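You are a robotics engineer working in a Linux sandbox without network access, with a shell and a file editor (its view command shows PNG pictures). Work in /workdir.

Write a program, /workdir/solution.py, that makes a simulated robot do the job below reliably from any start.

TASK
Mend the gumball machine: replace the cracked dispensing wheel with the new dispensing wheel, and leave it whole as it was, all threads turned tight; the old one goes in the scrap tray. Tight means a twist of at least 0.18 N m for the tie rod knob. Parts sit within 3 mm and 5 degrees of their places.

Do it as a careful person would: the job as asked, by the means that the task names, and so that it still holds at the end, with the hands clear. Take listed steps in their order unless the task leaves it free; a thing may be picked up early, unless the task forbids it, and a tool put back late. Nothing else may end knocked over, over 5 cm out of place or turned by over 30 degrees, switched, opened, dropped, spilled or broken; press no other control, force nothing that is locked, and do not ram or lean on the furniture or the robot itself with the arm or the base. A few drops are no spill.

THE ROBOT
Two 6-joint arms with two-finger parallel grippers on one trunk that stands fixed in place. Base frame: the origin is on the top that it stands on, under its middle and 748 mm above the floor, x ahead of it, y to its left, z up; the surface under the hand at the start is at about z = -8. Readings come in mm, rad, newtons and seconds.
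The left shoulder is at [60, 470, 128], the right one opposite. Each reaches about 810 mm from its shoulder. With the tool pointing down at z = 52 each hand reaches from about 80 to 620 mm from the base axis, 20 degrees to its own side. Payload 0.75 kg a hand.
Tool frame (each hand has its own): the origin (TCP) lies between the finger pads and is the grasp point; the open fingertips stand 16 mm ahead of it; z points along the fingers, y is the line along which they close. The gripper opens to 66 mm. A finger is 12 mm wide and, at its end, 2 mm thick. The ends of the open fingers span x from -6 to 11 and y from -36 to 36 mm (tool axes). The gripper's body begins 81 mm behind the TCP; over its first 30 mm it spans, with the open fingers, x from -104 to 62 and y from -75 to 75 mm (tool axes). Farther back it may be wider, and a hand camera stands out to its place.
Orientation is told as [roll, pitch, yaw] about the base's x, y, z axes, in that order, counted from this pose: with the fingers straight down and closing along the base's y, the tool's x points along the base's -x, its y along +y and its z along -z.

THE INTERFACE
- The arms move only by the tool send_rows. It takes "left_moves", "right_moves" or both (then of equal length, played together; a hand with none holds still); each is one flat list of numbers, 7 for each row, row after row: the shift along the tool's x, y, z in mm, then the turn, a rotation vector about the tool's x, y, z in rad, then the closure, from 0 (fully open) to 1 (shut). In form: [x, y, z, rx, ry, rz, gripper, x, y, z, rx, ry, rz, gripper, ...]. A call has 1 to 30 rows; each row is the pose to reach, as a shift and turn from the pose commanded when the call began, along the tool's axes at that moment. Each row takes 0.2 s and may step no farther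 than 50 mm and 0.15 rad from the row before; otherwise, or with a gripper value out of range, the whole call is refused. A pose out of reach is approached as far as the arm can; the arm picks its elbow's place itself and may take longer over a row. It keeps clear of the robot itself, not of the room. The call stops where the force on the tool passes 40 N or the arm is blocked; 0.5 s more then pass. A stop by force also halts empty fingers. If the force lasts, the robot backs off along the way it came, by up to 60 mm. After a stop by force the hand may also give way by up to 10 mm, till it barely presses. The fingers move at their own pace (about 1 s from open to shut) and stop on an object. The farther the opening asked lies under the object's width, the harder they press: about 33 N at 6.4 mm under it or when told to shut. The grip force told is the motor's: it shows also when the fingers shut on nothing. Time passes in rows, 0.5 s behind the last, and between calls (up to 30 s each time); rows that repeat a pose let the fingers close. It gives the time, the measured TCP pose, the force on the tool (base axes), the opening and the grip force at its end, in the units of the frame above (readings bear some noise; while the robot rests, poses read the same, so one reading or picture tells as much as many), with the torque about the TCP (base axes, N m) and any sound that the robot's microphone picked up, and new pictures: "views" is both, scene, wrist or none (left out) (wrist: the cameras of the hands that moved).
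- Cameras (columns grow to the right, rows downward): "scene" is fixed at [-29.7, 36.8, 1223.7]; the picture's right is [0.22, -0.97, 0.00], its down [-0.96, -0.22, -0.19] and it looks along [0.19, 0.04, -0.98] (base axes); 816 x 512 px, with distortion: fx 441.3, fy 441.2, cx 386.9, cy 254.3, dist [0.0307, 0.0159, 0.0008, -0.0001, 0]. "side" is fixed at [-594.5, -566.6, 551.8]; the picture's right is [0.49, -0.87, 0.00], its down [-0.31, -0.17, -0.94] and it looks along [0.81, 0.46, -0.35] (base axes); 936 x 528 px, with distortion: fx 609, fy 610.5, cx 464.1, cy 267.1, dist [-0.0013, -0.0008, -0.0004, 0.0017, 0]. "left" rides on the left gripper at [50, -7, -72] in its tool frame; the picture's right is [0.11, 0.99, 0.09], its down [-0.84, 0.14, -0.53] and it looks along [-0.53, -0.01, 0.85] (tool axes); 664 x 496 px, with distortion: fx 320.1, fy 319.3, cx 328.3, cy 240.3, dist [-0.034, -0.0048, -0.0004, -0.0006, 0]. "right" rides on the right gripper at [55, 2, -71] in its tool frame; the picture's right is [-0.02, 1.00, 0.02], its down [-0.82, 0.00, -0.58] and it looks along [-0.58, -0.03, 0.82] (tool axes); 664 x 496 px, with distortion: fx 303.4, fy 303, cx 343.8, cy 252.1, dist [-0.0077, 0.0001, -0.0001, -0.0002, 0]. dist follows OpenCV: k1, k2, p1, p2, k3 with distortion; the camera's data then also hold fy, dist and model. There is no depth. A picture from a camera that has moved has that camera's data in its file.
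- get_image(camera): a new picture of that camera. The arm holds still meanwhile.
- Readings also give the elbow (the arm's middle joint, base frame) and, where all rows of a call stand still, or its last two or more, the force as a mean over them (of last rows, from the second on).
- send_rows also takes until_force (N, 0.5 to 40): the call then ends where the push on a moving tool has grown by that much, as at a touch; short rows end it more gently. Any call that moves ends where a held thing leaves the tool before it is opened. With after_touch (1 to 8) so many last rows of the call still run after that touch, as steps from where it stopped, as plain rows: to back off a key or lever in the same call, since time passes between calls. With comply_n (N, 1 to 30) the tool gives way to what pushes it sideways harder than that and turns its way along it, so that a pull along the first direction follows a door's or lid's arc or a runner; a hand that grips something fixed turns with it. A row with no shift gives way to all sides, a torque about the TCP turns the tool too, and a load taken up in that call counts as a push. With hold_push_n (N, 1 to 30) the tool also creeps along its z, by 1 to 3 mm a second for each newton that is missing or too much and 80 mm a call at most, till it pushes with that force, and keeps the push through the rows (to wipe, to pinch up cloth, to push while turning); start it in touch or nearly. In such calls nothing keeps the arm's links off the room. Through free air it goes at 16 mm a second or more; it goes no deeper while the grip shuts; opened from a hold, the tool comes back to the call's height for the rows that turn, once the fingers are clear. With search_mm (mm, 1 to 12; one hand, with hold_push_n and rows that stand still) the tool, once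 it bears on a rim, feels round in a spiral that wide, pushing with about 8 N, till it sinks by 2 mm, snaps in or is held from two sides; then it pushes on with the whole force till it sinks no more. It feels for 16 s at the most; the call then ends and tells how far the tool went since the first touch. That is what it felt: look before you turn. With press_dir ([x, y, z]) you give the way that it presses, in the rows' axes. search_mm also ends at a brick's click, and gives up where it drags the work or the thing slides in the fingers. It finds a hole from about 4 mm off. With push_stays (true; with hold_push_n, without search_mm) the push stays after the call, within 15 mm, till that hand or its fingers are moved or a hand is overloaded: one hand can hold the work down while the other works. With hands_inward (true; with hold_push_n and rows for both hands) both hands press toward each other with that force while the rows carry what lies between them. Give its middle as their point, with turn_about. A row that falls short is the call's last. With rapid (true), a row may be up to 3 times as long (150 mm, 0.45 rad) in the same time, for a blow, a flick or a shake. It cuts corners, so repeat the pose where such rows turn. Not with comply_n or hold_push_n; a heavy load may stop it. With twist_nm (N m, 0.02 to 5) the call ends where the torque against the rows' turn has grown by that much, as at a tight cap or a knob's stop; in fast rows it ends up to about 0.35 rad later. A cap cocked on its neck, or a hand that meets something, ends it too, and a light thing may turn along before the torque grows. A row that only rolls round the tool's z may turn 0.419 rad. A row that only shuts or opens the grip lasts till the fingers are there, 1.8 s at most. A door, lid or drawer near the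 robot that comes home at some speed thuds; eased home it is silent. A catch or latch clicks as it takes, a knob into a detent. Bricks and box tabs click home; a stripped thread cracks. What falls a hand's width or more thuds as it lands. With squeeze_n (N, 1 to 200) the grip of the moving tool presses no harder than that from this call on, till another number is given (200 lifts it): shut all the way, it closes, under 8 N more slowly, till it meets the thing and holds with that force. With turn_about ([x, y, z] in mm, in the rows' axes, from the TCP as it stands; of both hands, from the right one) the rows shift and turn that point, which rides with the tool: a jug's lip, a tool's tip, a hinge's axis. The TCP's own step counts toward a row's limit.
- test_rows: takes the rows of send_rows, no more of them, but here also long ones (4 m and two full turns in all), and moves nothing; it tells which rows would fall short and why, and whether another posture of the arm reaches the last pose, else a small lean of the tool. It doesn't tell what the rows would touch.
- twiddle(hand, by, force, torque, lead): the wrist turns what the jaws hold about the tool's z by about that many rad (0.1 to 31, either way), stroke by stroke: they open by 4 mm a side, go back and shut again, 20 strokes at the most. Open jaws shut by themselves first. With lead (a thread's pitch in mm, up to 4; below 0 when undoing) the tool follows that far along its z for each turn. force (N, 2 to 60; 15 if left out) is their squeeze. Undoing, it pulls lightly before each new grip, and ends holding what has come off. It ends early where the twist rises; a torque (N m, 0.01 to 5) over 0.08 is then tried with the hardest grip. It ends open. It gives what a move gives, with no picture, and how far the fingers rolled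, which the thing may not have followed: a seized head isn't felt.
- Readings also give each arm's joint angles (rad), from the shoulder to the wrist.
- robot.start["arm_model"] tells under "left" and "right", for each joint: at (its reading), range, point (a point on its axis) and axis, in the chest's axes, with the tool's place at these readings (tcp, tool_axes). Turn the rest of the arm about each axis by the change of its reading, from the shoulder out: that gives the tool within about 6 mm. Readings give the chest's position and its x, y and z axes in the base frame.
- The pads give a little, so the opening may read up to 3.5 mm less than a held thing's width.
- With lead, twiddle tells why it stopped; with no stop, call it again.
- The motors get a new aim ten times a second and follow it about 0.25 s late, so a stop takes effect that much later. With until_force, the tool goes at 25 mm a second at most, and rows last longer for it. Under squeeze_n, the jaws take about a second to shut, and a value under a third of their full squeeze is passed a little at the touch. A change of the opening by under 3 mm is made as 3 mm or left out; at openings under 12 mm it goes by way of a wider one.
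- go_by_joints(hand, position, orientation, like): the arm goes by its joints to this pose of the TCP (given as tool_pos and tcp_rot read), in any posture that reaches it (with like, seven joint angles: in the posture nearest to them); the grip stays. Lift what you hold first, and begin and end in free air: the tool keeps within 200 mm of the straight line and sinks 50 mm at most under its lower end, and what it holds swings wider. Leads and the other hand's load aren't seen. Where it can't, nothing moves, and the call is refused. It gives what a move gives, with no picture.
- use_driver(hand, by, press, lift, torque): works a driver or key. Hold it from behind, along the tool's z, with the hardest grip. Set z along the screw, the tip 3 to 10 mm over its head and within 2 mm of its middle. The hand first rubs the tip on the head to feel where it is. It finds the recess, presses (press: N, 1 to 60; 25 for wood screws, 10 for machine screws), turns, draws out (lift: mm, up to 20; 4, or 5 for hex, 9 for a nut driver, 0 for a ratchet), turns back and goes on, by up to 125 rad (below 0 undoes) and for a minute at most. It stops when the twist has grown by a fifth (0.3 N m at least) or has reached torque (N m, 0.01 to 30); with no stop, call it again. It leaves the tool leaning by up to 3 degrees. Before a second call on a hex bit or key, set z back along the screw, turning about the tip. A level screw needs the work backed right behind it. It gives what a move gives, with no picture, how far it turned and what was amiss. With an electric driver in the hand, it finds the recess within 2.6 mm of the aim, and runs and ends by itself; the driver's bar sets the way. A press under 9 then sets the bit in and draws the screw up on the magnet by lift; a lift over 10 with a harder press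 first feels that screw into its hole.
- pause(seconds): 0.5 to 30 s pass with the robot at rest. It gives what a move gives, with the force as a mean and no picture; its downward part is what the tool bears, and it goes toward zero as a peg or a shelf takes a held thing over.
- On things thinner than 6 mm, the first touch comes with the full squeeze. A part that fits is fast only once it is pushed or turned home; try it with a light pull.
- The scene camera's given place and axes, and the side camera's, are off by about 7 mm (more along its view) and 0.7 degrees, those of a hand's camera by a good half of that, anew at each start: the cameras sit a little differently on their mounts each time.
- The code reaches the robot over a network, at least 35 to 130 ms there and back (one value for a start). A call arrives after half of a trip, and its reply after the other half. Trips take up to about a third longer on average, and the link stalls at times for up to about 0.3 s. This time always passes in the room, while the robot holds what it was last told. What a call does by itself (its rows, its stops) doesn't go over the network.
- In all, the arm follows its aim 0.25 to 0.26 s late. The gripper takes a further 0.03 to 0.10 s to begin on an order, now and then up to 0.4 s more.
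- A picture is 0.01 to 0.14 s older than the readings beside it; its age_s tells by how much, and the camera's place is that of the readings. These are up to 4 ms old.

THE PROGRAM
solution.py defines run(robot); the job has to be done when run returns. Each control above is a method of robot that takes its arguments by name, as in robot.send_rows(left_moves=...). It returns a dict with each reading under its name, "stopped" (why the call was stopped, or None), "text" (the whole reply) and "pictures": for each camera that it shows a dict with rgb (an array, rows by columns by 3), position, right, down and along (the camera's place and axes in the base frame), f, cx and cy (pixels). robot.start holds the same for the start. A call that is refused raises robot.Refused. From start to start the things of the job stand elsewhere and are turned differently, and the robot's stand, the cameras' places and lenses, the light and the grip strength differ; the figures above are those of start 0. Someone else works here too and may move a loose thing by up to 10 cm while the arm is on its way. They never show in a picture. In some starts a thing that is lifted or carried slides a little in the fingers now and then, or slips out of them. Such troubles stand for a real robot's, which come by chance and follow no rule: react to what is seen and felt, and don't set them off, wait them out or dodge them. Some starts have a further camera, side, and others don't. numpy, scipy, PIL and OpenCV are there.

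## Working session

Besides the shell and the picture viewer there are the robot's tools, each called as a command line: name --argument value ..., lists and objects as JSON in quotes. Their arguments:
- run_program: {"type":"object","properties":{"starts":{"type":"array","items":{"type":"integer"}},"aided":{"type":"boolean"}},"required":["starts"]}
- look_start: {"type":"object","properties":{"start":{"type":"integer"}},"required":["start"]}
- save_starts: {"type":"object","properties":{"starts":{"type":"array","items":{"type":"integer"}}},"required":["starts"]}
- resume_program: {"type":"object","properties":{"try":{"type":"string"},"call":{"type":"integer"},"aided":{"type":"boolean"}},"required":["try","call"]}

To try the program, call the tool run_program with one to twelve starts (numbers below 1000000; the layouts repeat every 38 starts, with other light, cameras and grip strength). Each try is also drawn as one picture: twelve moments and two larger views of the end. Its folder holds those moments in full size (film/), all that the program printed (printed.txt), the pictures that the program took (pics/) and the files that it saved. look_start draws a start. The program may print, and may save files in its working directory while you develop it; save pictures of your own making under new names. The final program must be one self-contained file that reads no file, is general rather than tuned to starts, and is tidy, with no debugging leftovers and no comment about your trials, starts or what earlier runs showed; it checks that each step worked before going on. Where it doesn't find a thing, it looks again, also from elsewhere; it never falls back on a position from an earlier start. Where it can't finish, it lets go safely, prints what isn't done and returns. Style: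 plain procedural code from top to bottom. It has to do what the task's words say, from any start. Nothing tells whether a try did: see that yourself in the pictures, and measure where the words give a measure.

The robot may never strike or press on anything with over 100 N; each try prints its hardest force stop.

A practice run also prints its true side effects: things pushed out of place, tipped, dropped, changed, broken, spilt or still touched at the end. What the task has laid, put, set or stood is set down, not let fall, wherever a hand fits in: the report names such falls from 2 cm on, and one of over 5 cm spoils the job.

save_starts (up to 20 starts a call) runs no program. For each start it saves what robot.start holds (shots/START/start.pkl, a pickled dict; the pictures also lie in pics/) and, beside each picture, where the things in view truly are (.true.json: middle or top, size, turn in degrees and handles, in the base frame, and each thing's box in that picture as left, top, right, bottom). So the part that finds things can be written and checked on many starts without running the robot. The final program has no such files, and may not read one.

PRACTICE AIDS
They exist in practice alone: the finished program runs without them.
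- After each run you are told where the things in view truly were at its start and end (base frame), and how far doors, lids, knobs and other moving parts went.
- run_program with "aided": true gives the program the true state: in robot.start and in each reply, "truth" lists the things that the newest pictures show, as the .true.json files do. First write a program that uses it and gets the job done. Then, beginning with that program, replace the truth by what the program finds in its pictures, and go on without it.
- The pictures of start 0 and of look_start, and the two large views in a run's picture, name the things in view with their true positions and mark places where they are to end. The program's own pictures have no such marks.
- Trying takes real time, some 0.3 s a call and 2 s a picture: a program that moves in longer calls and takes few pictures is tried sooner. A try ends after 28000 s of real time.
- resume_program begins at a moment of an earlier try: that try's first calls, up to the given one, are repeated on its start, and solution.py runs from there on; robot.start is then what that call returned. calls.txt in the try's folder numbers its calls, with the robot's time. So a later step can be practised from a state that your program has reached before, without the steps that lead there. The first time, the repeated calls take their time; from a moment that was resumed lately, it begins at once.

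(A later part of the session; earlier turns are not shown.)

run_program --starts '[122,123,124,125,126,127,128,129,130,131,132,133]'

```text
start 122: the program ran to its end; ended at 626 s after 467 calls; force stops 0; side effects: none; picture: runs/051_start122/film.png
truly, at the start (base frame, mm): new dispensing wheel middle [40.0, -273.0, 4.0], turned -39.0 degrees; machine globe middle [195.0, -23.0, 140.0], turned -96.0 degrees; machine lid middle [195.0, -23.0, 198.0], turned -96.0 degrees; tie rod knob middle [195.0, -23.0, 162.0], turned -96.0 degrees; cracked dispensing wheel middle [195.0, -23.0, 87.0], turned -96.0 degrees; gum scrap top [236.0, -294.0, -6.0], turned -81.0 degrees; machine leaflet middle [421.0, -151.0, 124.0], turned -86.0 degrees; scrap tray middle [236.0, -294.0, 9.0], turned -81.0 degrees
truly, at the end (base frame, mm): new dispensing wheel middle [193.0, -19.0, 87.0], turned -99.0 degrees; machine globe middle [193.0, -20.0, 140.0], turned -101.0 degrees; machine lid middle [193.0, -19.0, 198.0], turned -100.0 degrees; tie rod knob middle [193.0, -19.0, 162.0], turned 125.0 degrees; cracked dispensing wheel middle [237.0, -293.0, 9.0], turned -119.0 degrees; gum scrap top [236.0, -294.0, -6.0], turned -81.0 degrees; scrap tray middle [236.0, -294.0, 9.0], turned -81.0 degrees; machine body middle [188.0, -18.0, 48.0], turned -100.0 degrees; machine leaflet middle [421.0, -151.0, 124.0], turned -86.0 degrees
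The machine is mended.

start 123: the program ran to its end; ended at 635 s after 485 calls; force stops 0; side effects: none; picture: runs/051_start123/film.png
truly, at the start (base frame, mm): new dispensing wheel middle [85.0, -147.0, 8.0], turned 84.0 degrees; machine globe middle [202.0, 0.0, 149.0], turned -87.0 degrees; machine lid middle [202.0, 0.0, 210.0], turned -87.0 degrees; tie rod knob middle [202.0, 0.0, 172.0], turned -87.0 degrees; cracked dispensing wheel middle [202.0, 0.0, 94.0], turned -87.0 degrees; gum scrap top [204.0, -253.0, -3.0], turned -101.0 degrees; machine leaflet middle [423.0, -356.0, 116.0], turned -108.0 degrees; scrap tray middle [204.0, -253.0, 11.0], turned -101.0 degrees; machine body middle [197.0, 0.0, 53.0], turned -87.0 degrees
truly, at the end (base frame, mm): new dispensing wheel middle [202.0, -1.0, 94.0], turned 31.0 degrees; machine globe middle [202.0, 0.0, 149.0], turned -90.0 degrees; machine lid middle [203.0, -1.0, 210.0], turned -89.0 degrees; tie rod knob middle [202.0, 0.0, 172.0], turned -112.0 degrees; cracked dispensing wheel middle [204.0, -253.0, 12.0], turned -111.0 degrees; gum scrap top [204.0, -253.0, -3.0], turned -101.0 degrees; scrap tray middle [204.0, -253.0, 11.0], turned -101.0 degrees; machine leaflet middle [423.0, -356.0, 116.0], turned -108.0 degrees; machine body middle [197.0, 0.0, 53.0], turned -89.0 degrees
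The machine is mended.

start 124: the program ran to its end; ended at 621 s after 454 calls; force stops 0; side effects: none; picture: runs/051_start124/film.png
truly, at the start (base frame, mm): new dispensing wheel middle [8.0, -307.0, 5.0], turned 22.0 degrees; machine globe middle [168.0, -45.0, 136.0], turned -106.0 degrees; machine lid middle [168.0, -45.0, 192.0], turned -106.0 degrees; tie rod knob middle [168.0, -45.0, 157.0], turned -106.0 degrees; cracked dispensing wheel middle [167.0, -45.0, 85.0], turned -106.0 degrees; gum scrap top [195.0, -310.0, -5.0], turned -90.0 degrees; machine leaflet middle [414.0, -254.0, 120.0], turned -107.0 degrees; scrap tray middle [195.0, -310.0, 7.0], turned -90.0 degrees
truly, at the end (base frame, mm): new dispensing wheel middle [167.0, -44.0, 85.0], turned 12.0 degrees; machine globe middle [167.0, -42.0, 136.0], turned -108.0 degrees; machine lid middle [167.0, -43.0, 192.0], turned -109.0 degrees; tie rod knob middle [167.0, -43.0, 157.0], turned -125.0 degrees; cracked dispensing wheel middle [196.0, -310.0, 8.0], turned -130.0 degrees; gum scrap top [195.0, -310.0, -5.0], turned -90.0 degrees; scrap tray middle [195.0, -310.0, 7.0], turned -90.0 degrees; machine leaflet middle [414.0, -254.0, 120.0], turned -107.0 degrees; machine body middle [163.0, -42.0, 46.0], turned -108.0 degrees
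The machine is mended.

start 125: the program ran to its end; ended at 638 s after 482 calls; force stops 0; side effects: none; picture: runs/051_start125/film.png
truly, at the start (base frame, mm): new dispensing wheel middle [115.0, -177.0, 9.0], turned 174.0 degrees; machine globe middle [198.0, -43.0, 156.0], turned -98.0 degrees; machine lid middle [198.0, -43.0, 220.0], turned -98.0 degrees; tie rod knob middle [198.0, -43.0, 180.0], turned -98.0 degrees; cracked dispensing wheel middle [198.0, -43.0, 99.0], turned -98.0 degrees; gum scrap top [227.0, -323.0, -2.0], turned -81.0 degrees; machine leaflet middle [456.0, -354.0, 125.0], turned -100.0 degrees; scrap tray middle [227.0, -323.0, 10.0], turned -81.0 degrees; machine body middle [193.0, -42.0, 56.0], turned -98.0 degrees
truly, at the end (base frame, mm): new dispensing wheel middle [196.0, -40.0, 99.0], turned 139.0 degrees; machine globe middle [196.0, -38.0, 156.0], turned -103.0 degrees; machine lid middle [196.0, -39.0, 220.0], turned -99.0 degrees; tie rod knob middle [196.0, -40.0, 180.0], turned -35.0 degrees; cracked dispensing wheel middle [225.0, -324.0, 13.0], turned -128.0 degrees; gum scrap top [227.0, -323.0, -2.0], turned -81.0 degrees; scrap tray middle [227.0, -323.0, 10.0], turned -81.0 degrees; machine body middle [191.0, -39.0, 56.0], turned -101.0 degrees; machine leaflet middle [456.0, -354.0, 125.0], turned -100.0 degrees
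The machine is mended.

start 126: the program ran to its end; ended at 603 s after 463 calls; force stops 0; side effects: none; picture: runs/051_start126/film.png
truly, at the start (base frame, mm): new dispensing wheel middle [63.0, -213.0, 10.0], turned 47.0 degrees; machine globe middle [153.0, -6.0, 163.0], turned -87.0 degrees; machine lid middle [153.0, -6.0, 228.0], turned -87.0 degrees; tie rod knob middle [153.0, -6.0, 187.0], turned -87.0 degrees; cracked dispensing wheel middle [153.0, -6.0, 103.0], turned -87.0 degrees; gum scrap top [205.0, -257.0, -2.0], turned -84.0 degrees; machine leaflet middle [455.0, -170.0, 136.0], turned -86.0 degrees; scrap tray middle [205.0, -257.0, 12.0], turned -84.0 degrees
truly, at the end (base frame, mm): new dispensing wheel middle [153.0, -7.0, 103.0], turned 32.0 degrees; machine globe middle [152.0, -6.0, 163.0], turned -86.0 degrees; machine lid middle [152.0, -7.0, 228.0], turned -85.0 degrees; tie rod knob middle [152.0, -7.0, 187.0], turned 166.0 degrees; cracked dispensing wheel middle [207.0, -257.0, 14.0], turned -111.0 degrees; gum scrap top [205.0, -257.0, -2.0], turned -84.0 degrees; scrap tray middle [205.0, -257.0, 13.0], turned -84.0 degrees; machine body middle [147.0, -7.0, 59.0], turned -87.0 degrees
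The machine is mended.

start 127: the program ran to its end; ended at 615 s after 446 calls; force stops 0; side effects: none; picture: runs/051_start127/film.png
truly, at the start (base frame, mm): new dispensing wheel middle [178.0, -137.0, 5.0], turned 77.0 degrees; machine globe middle [185.0, 35.0, 140.0], turned -91.0 degrees; machine lid middle [185.0, 35.0, 199.0], turned -91.0 degrees; tie rod knob middle [185.0, 35.0, 162.0], turned -91.0 degrees; cracked dispensing wheel middle [184.0, 35.0, 87.0], turned -91.0 degrees; gum scrap top [30.0, -230.0, -6.0], turned 110.0 degrees; machine leaflet middle [506.0, -234.0, 128.0], turned -84.0 degrees; machine body middle [180.0, 36.0, 48.0], turned -91.0 degrees; scrap tray middle [30.0, -230.0, 8.0], turned 110.0 degrees
truly, at the end (base frame, mm): new dispensing wheel middle [183.0, 36.0, 87.0], turned 29.0 degrees; machine globe middle [184.0, 36.0, 140.0], turned -92.0 degrees; machine lid middle [183.0, 37.0, 199.0], turned -90.0 degrees; tie rod knob middle [184.0, 36.0, 162.0], turned -87.0 degrees; cracked dispensing wheel middle [29.0, -228.0, 9.0], turned -70.0 degrees; gum scrap top [30.0, -230.0, -6.0], turned 110.0 degrees; scrap tray middle [30.0, -230.0, 8.0], turned 110.0 degrees; machine body middle [179.0, 37.0, 48.0], turned -91.0 degrees
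The machine is mended.

start 128: the program ran to its end; ended at 698 s after 494 calls; force stops 0; side effects: none; picture: runs/051_start128/film.png
truly, at the start (base frame, mm): new dispensing wheel middle [33.0, -113.0, 9.0], turned 80.0 degrees; machine globe middle [185.0, 52.0, 148.0], turned -102.0 degrees; machine lid middle [185.0, 52.0, 208.0], turned -102.0 degrees; tie rod knob middle [185.0, 52.0, 170.0], turned -102.0 degrees; cracked dispensing wheel middle [185.0, 52.0, 94.0], turned -102.0 degrees; gum scrap top [188.0, -181.0, -2.0], turned -95.0 degrees; machine leaflet middle [457.0, -103.0, 120.0], turned -87.0 degrees; scrap tray middle [188.0, -181.0, 11.0], turned -95.0 degrees; machine body middle [180.0, 53.0, 53.0], turned -102.0 degrees
truly, at the end (base frame, mm): new dispensing wheel middle [186.0, 55.0, 94.0], turned 138.0 degrees; machine globe middle [185.0, 55.0, 148.0], turned -103.0 degrees; machine lid middle [185.0, 56.0, 208.0], turned -37.0 degrees; tie rod knob middle [186.0, 55.0, 170.0], turned 119.0 degrees; cracked dispensing wheel middle [187.0, -182.0, 13.0], turned -109.0 degrees; gum scrap top [188.0, -181.0, -2.0], turned -95.0 degrees; scrap tray middle [188.0, -181.0, 11.0], turned -95.0 degrees; machine body middle [181.0, 56.0, 53.0], turned -102.0 degrees
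The lid slipped out of the fingers.
The machine is mended.

start 129: the program ran to its end; ended at 625 s after 455 calls; force stops 0; side effects: none; picture: runs/051_start129/film.png
truly, at the start (base frame, mm): new dispensing wheel middle [100.0, -312.0, 13.0], turned -18.0 degrees; machine globe middle [193.0, -19.0, 151.0], turned -86.0 degrees; machine lid middle [193.0, -19.0, 211.0], turned -86.0 degrees; tie rod knob middle [193.0, -19.0, 174.0], turned -86.0 degrees; cracked dispensing wheel middle [193.0, -19.0, 98.0], turned -86.0 degrees; gum scrap top [250.0, -305.0, 2.0], turned -84.0 degrees; machine leaflet middle [494.0, -287.0, 141.0], turned -72.0 degrees; scrap tray middle [250.0, -305.0, 16.0], turned -84.0 degrees; machine body middle [188.0, -19.0, 57.0], turned -86.0 degrees
truly, at the end (base frame, mm): new dispensing wheel middle [188.0, -15.0, 98.0], turned 33.0 degrees; machine globe middle [188.0, -15.0, 151.0], turned -88.0 degrees; machine lid middle [188.0, -15.0, 211.0], turned -86.0 degrees; tie rod knob middle [188.0, -16.0, 174.0], turned 91.0 degrees; cracked dispensing wheel middle [250.0, -305.0, 17.0], turned -121.0 degrees; gum scrap top [250.0, -305.0, 2.0], turned -84.0 degrees; scrap tray middle [250.0, -305.0, 16.0], turned -84.0 degrees; machine body middle [183.0, -16.0, 57.0], turned -88.0 degrees; machine leaflet middle [494.0, -287.0, 141.0], turned -72.0 degrees
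The machine is mended.

start 130: the program ran to its end; ended at 677 s after 475 calls; force stops 0; side effects: none; picture: runs/051_start130/film.png
truly, at the start (base frame, mm): new dispensing wheel middle [81.0, -197.0, 13.0], turned -18.0 degrees; machine globe middle [188.0, -8.0, 159.0], turned -74.0 degrees; machine lid middle [188.0, -8.0, 221.0], turned -74.0 degrees; tie rod knob middle [188.0, -8.0, 182.0], turned -74.0 degrees; cracked dispensing wheel middle [188.0, -8.0, 102.0], turned -74.0 degrees; gum scrap top [223.0, -235.0, 2.0], turned -98.0 degrees; scrap tray middle [223.0, -235.0, 16.0], turned -98.0 degrees; machine leaflet middle [536.0, -185.0, 130.0], turned -103.0 degrees; machine body middle [184.0, -10.0, 60.0], turned -74.0 degrees
truly, at the end (base frame, mm): new dispensing wheel middle [184.0, -4.0, 102.0], turned -78.0 degrees; machine globe middle [183.0, -3.0, 159.0], turned -77.0 degrees; machine lid middle [184.0, -3.0, 221.0], turned -76.0 degrees; tie rod knob middle [183.0, -4.0, 182.0], turned 54.0 degrees; cracked dispensing wheel middle [222.0, -235.0, 17.0], turned -89.0 degrees; gum scrap top [223.0, -235.0, 2.0], turned -98.0 degrees; scrap tray middle [223.0, -235.0, 16.0], turned -98.0 degrees; machine body middle [178.0, -5.0, 60.0], turned -78.0 degrees
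The machine is mended.

start 131: the program ran to its end; ended at 635 s after 454 calls; force stops 0; side effects: none; picture: runs/051_start131/film.png
truly, at the start (base frame, mm): new dispensing wheel middle [75.0, -295.0, 9.0], turned -79.0 degrees; machine globe middle [186.0, -59.0, 153.0], turned -89.0 degrees; machine lid middle [186.0, -59.0, 216.0], turned -89.0 degrees; tie rod knob middle [186.0, -59.0, 177.0], turned -89.0 degrees; cracked dispensing wheel middle [186.0, -59.0, 97.0], turned -89.0 degrees; gum scrap top [257.0, -300.0, -3.0], turned -89.0 degrees; scrap tray middle [257.0, -300.0, 11.0], turned -89.0 degrees; machine leaflet middle [512.0, -236.0, 120.0], turned -96.0 degrees; machine body middle [181.0, -59.0, 55.0], turned -89.0 degrees
truly, at the end (base frame, mm): new dispensing wheel middle [186.0, -57.0, 97.0], turned -89.0 degrees; machine globe middle [186.0, -57.0, 153.0], turned -90.0 degrees; machine lid middle [186.0, -58.0, 216.0], turned -92.0 degrees; tie rod knob middle [186.0, -58.0, 177.0], turned 71.0 degrees; cracked dispensing wheel middle [258.0, -300.0, 13.0], turned -121.0 degrees; gum scrap top [257.0, -300.0, -3.0], turned -89.0 degrees; scrap tray middle [257.0, -300.0, 11.0], turned -89.0 degrees; machine body middle [181.0, -58.0, 55.0], turned -90.0 degrees
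The machine is mended.

start 132: the program ran to its end; ended at 660 s after 517 calls; force stops 0; side effects: none; picture: runs/051_start132/film.png
truly, at the start (base frame, mm): new dispensing wheel middle [52.0, -177.0, 13.0], turned 152.0 degrees; machine globe middle [199.0, -15.0, 154.0], turned -99.0 degrees; machine lid middle [199.0, -15.0, 215.0], turned -99.0 degrees; tie rod knob middle [199.0, -15.0, 177.0], turned -99.0 degrees; cracked dispensing wheel middle [199.0, -14.0, 99.0], turned -99.0 degrees; gum scrap top [203.0, -188.0, 2.0], turned -88.0 degrees; scrap tray middle [203.0, -188.0, 16.0], turned -88.0 degrees; machine leaflet middle [501.0, -277.0, 131.0], turned -87.0 degrees; machine body middle [194.0, -14.0, 58.0], turned -99.0 degrees
truly, at the end (base frame, mm): new dispensing wheel middle [199.0, -16.0, 99.0], turned 141.0 degrees; machine globe middle [197.0, -16.0, 154.0], turned -100.0 degrees; machine lid middle [197.0, -16.0, 215.0], turned -97.0 degrees; tie rod knob middle [198.0, -16.0, 177.0], turned -126.0 degrees; cracked dispensing wheel middle [203.0, -187.0, 17.0], turned -109.0 degrees; gum scrap top [203.0, -188.0, 2.0], turned -88.0 degrees; scrap tray middle [203.0, -188.0, 16.0], turned -88.0 degrees; machine body middle [193.0, -15.0, 58.0], turned -100.0 degrees
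The machine is mended.

start 133: the program ran to its end; ended at 626 s after 462 calls; force stops 0; side effects: none; picture: runs/051_start133/film.png
truly, at the start (base frame, mm): new dispensing wheel middle [47.0, -164.0, 9.0], turned 178.0 degrees; machine globe middle [160.0, 10.0, 151.0], turned -79.0 degrees; machine lid middle [160.0, 10.0, 213.0], turned -79.0 degrees; tie rod knob middle [160.0, 10.0, 174.0], turned -79.0 degrees; cracked dispensing wheel middle [160.0, 10.0, 95.0], turned -79.0 degrees; gum scrap top [174.0, -266.0, -2.0], turned -89.0 degrees; machine leaflet middle [471.0, -270.0, 136.0], turned -86.0 degrees; scrap tray middle [174.0, -266.0, 12.0], turned -89.0 degrees
truly, at the end (base frame, mm): new dispensing wheel middle [160.0, 11.0, 95.0], turned 161.0 degrees; machine globe middle [160.0, 9.0, 151.0], turned -79.0 degrees; machine lid middle [160.0, 10.0, 213.0], turned -80.0 degrees; tie rod knob middle [160.0, 10.0, 174.0], turned -8.0 degrees; cracked dispensing wheel middle [176.0, -266.0, 13.0], turned -101.0 degrees; gum scrap top [174.0, -266.0, -2.0], turned -89.0 degrees; scrap tray middle [174.0, -266.0, 12.0], turned -89.0 degrees; machine body middle [155.0, 9.0, 54.0], turned -79.0 degrees; machine leaflet middle [471.0, -270.0, 136.0], turned -86.0 degrees
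The machine is mended.
```

```bash
cd /workdir; ls runs/051_start128; tail -22 runs/051_start128/calls.txt | cut -c1-260; python - <<'E'
import cv2,numpy as np
ims=[]
for s in range(122,134):
    im=cv2.imread(f'/workdir/runs/051_start{s}/film.png')[600:1000,0:640]; im=cv2.resize(im,(512,320),interpolation=cv2.INTER_AREA); cv2.putText(im,str(s),(5,20),0,.7,(0,255,255),2); ims.append(im)
cv2.imwrite('/workdir/pics/c.png',np.vstack([np.hstack(ims[i:i+3]) for i in range(0,12,3)]))
E
md5sum solution.py bak/solution_051.py
```

```text
calls.txt
film
film.png
pics
printed.txt
solution.py
473 675.1 s send_rows
474 676.1 s send_rows
475 678.9 s send_rows
476 678.9 s get_image
477 679.8 s send_rows
478 680.7 s send_rows
479 681.5 s send_rows
480 682.7 s send_rows
481 685.2 s send_rows
482 686.6 s send_rows
483 687.4 s send_rows
484 687.5 s get_image
485 688.3 s send_rows
486 689.0 s send_rows
487 690.2 s send_rows
488 691.0 s send_rows
489 691.8 s send_rows
490 692.9 s send_rows
491 694.1 s send_rows
492 695.5 s send_rows
493 695.5 s get_image
494 698.5 s send_rows
768d5b62384c6e18fd890dbe3b0415dd  solution.py
768d5b62384c6e18fd890dbe3b0415dd  bak/solution_051.py
```

View /workdir/pics/c.png

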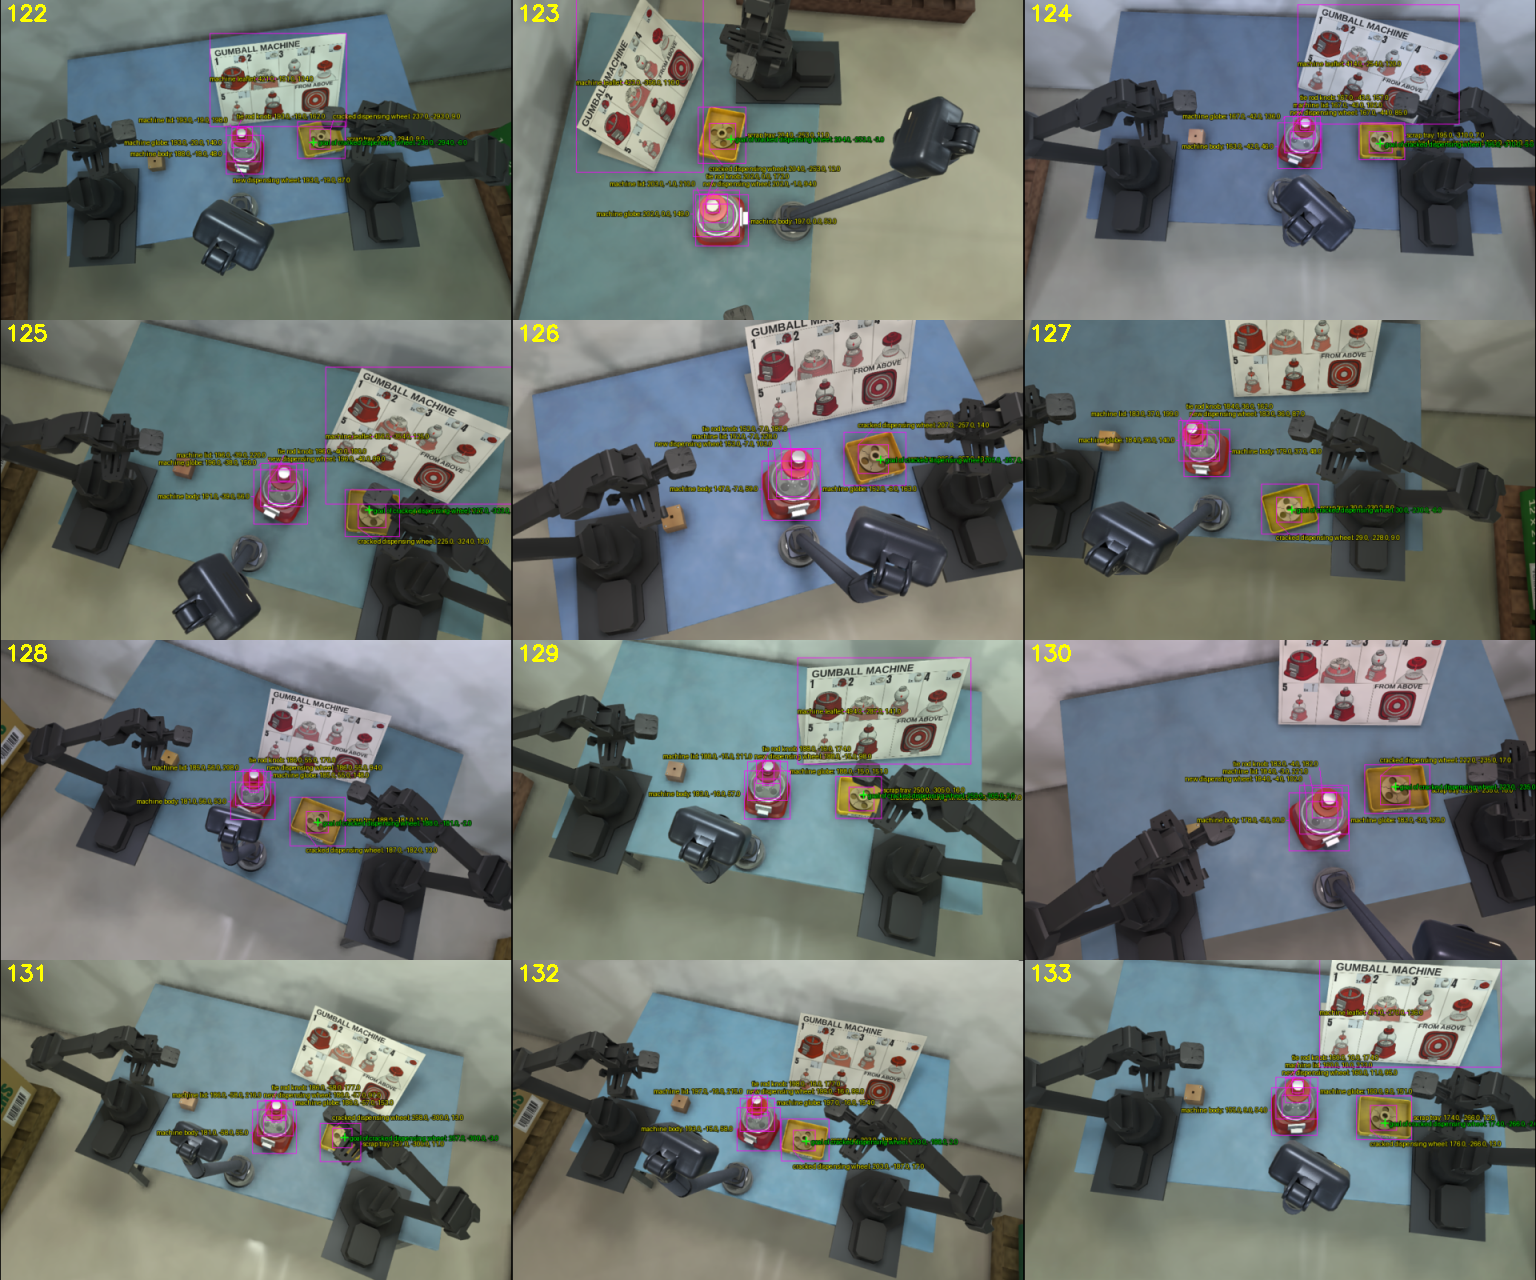

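View /workdir/runs/051_start128/film.png

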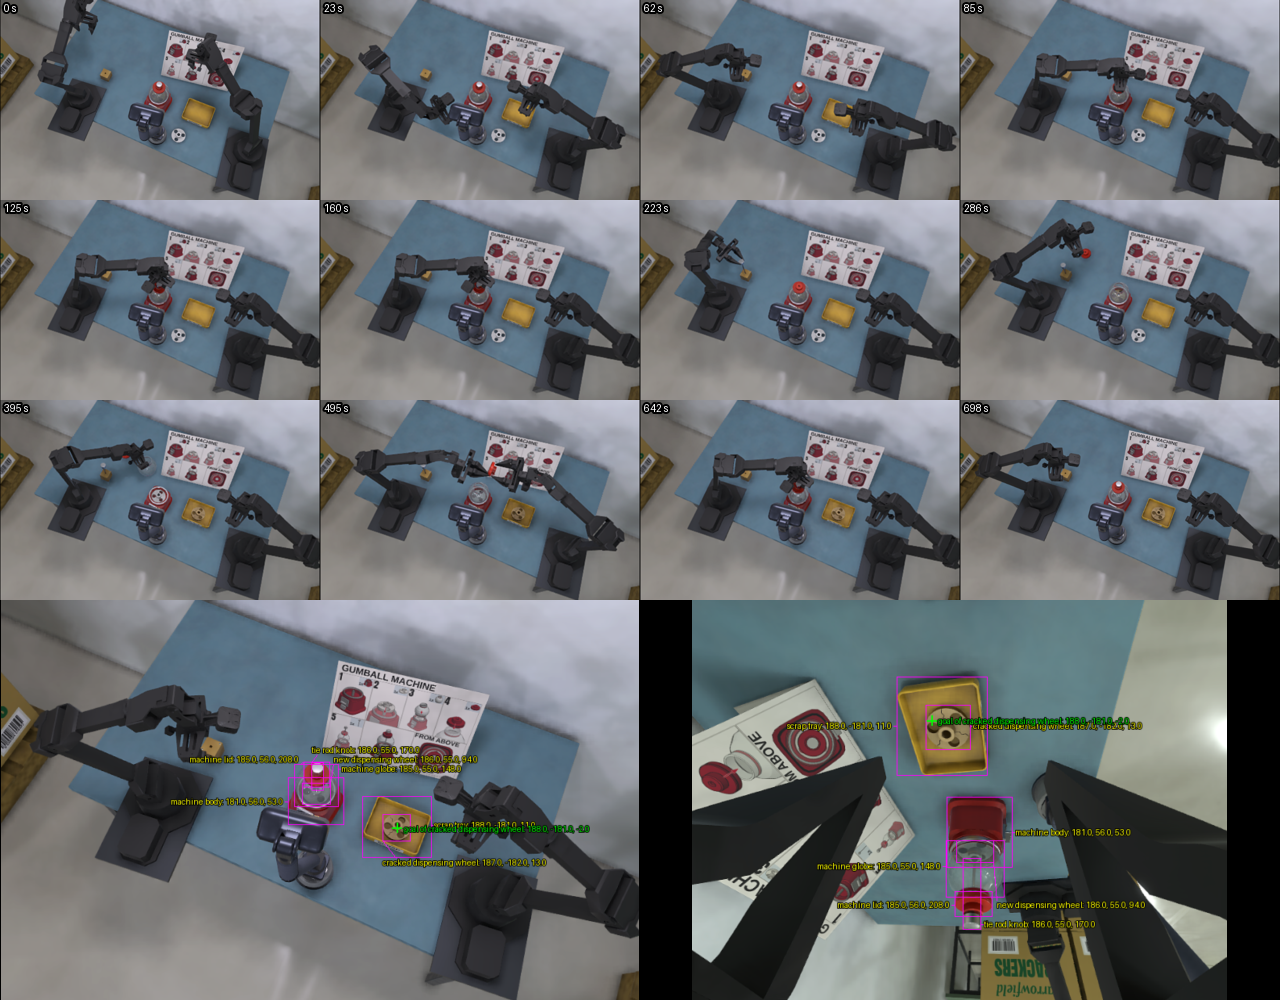

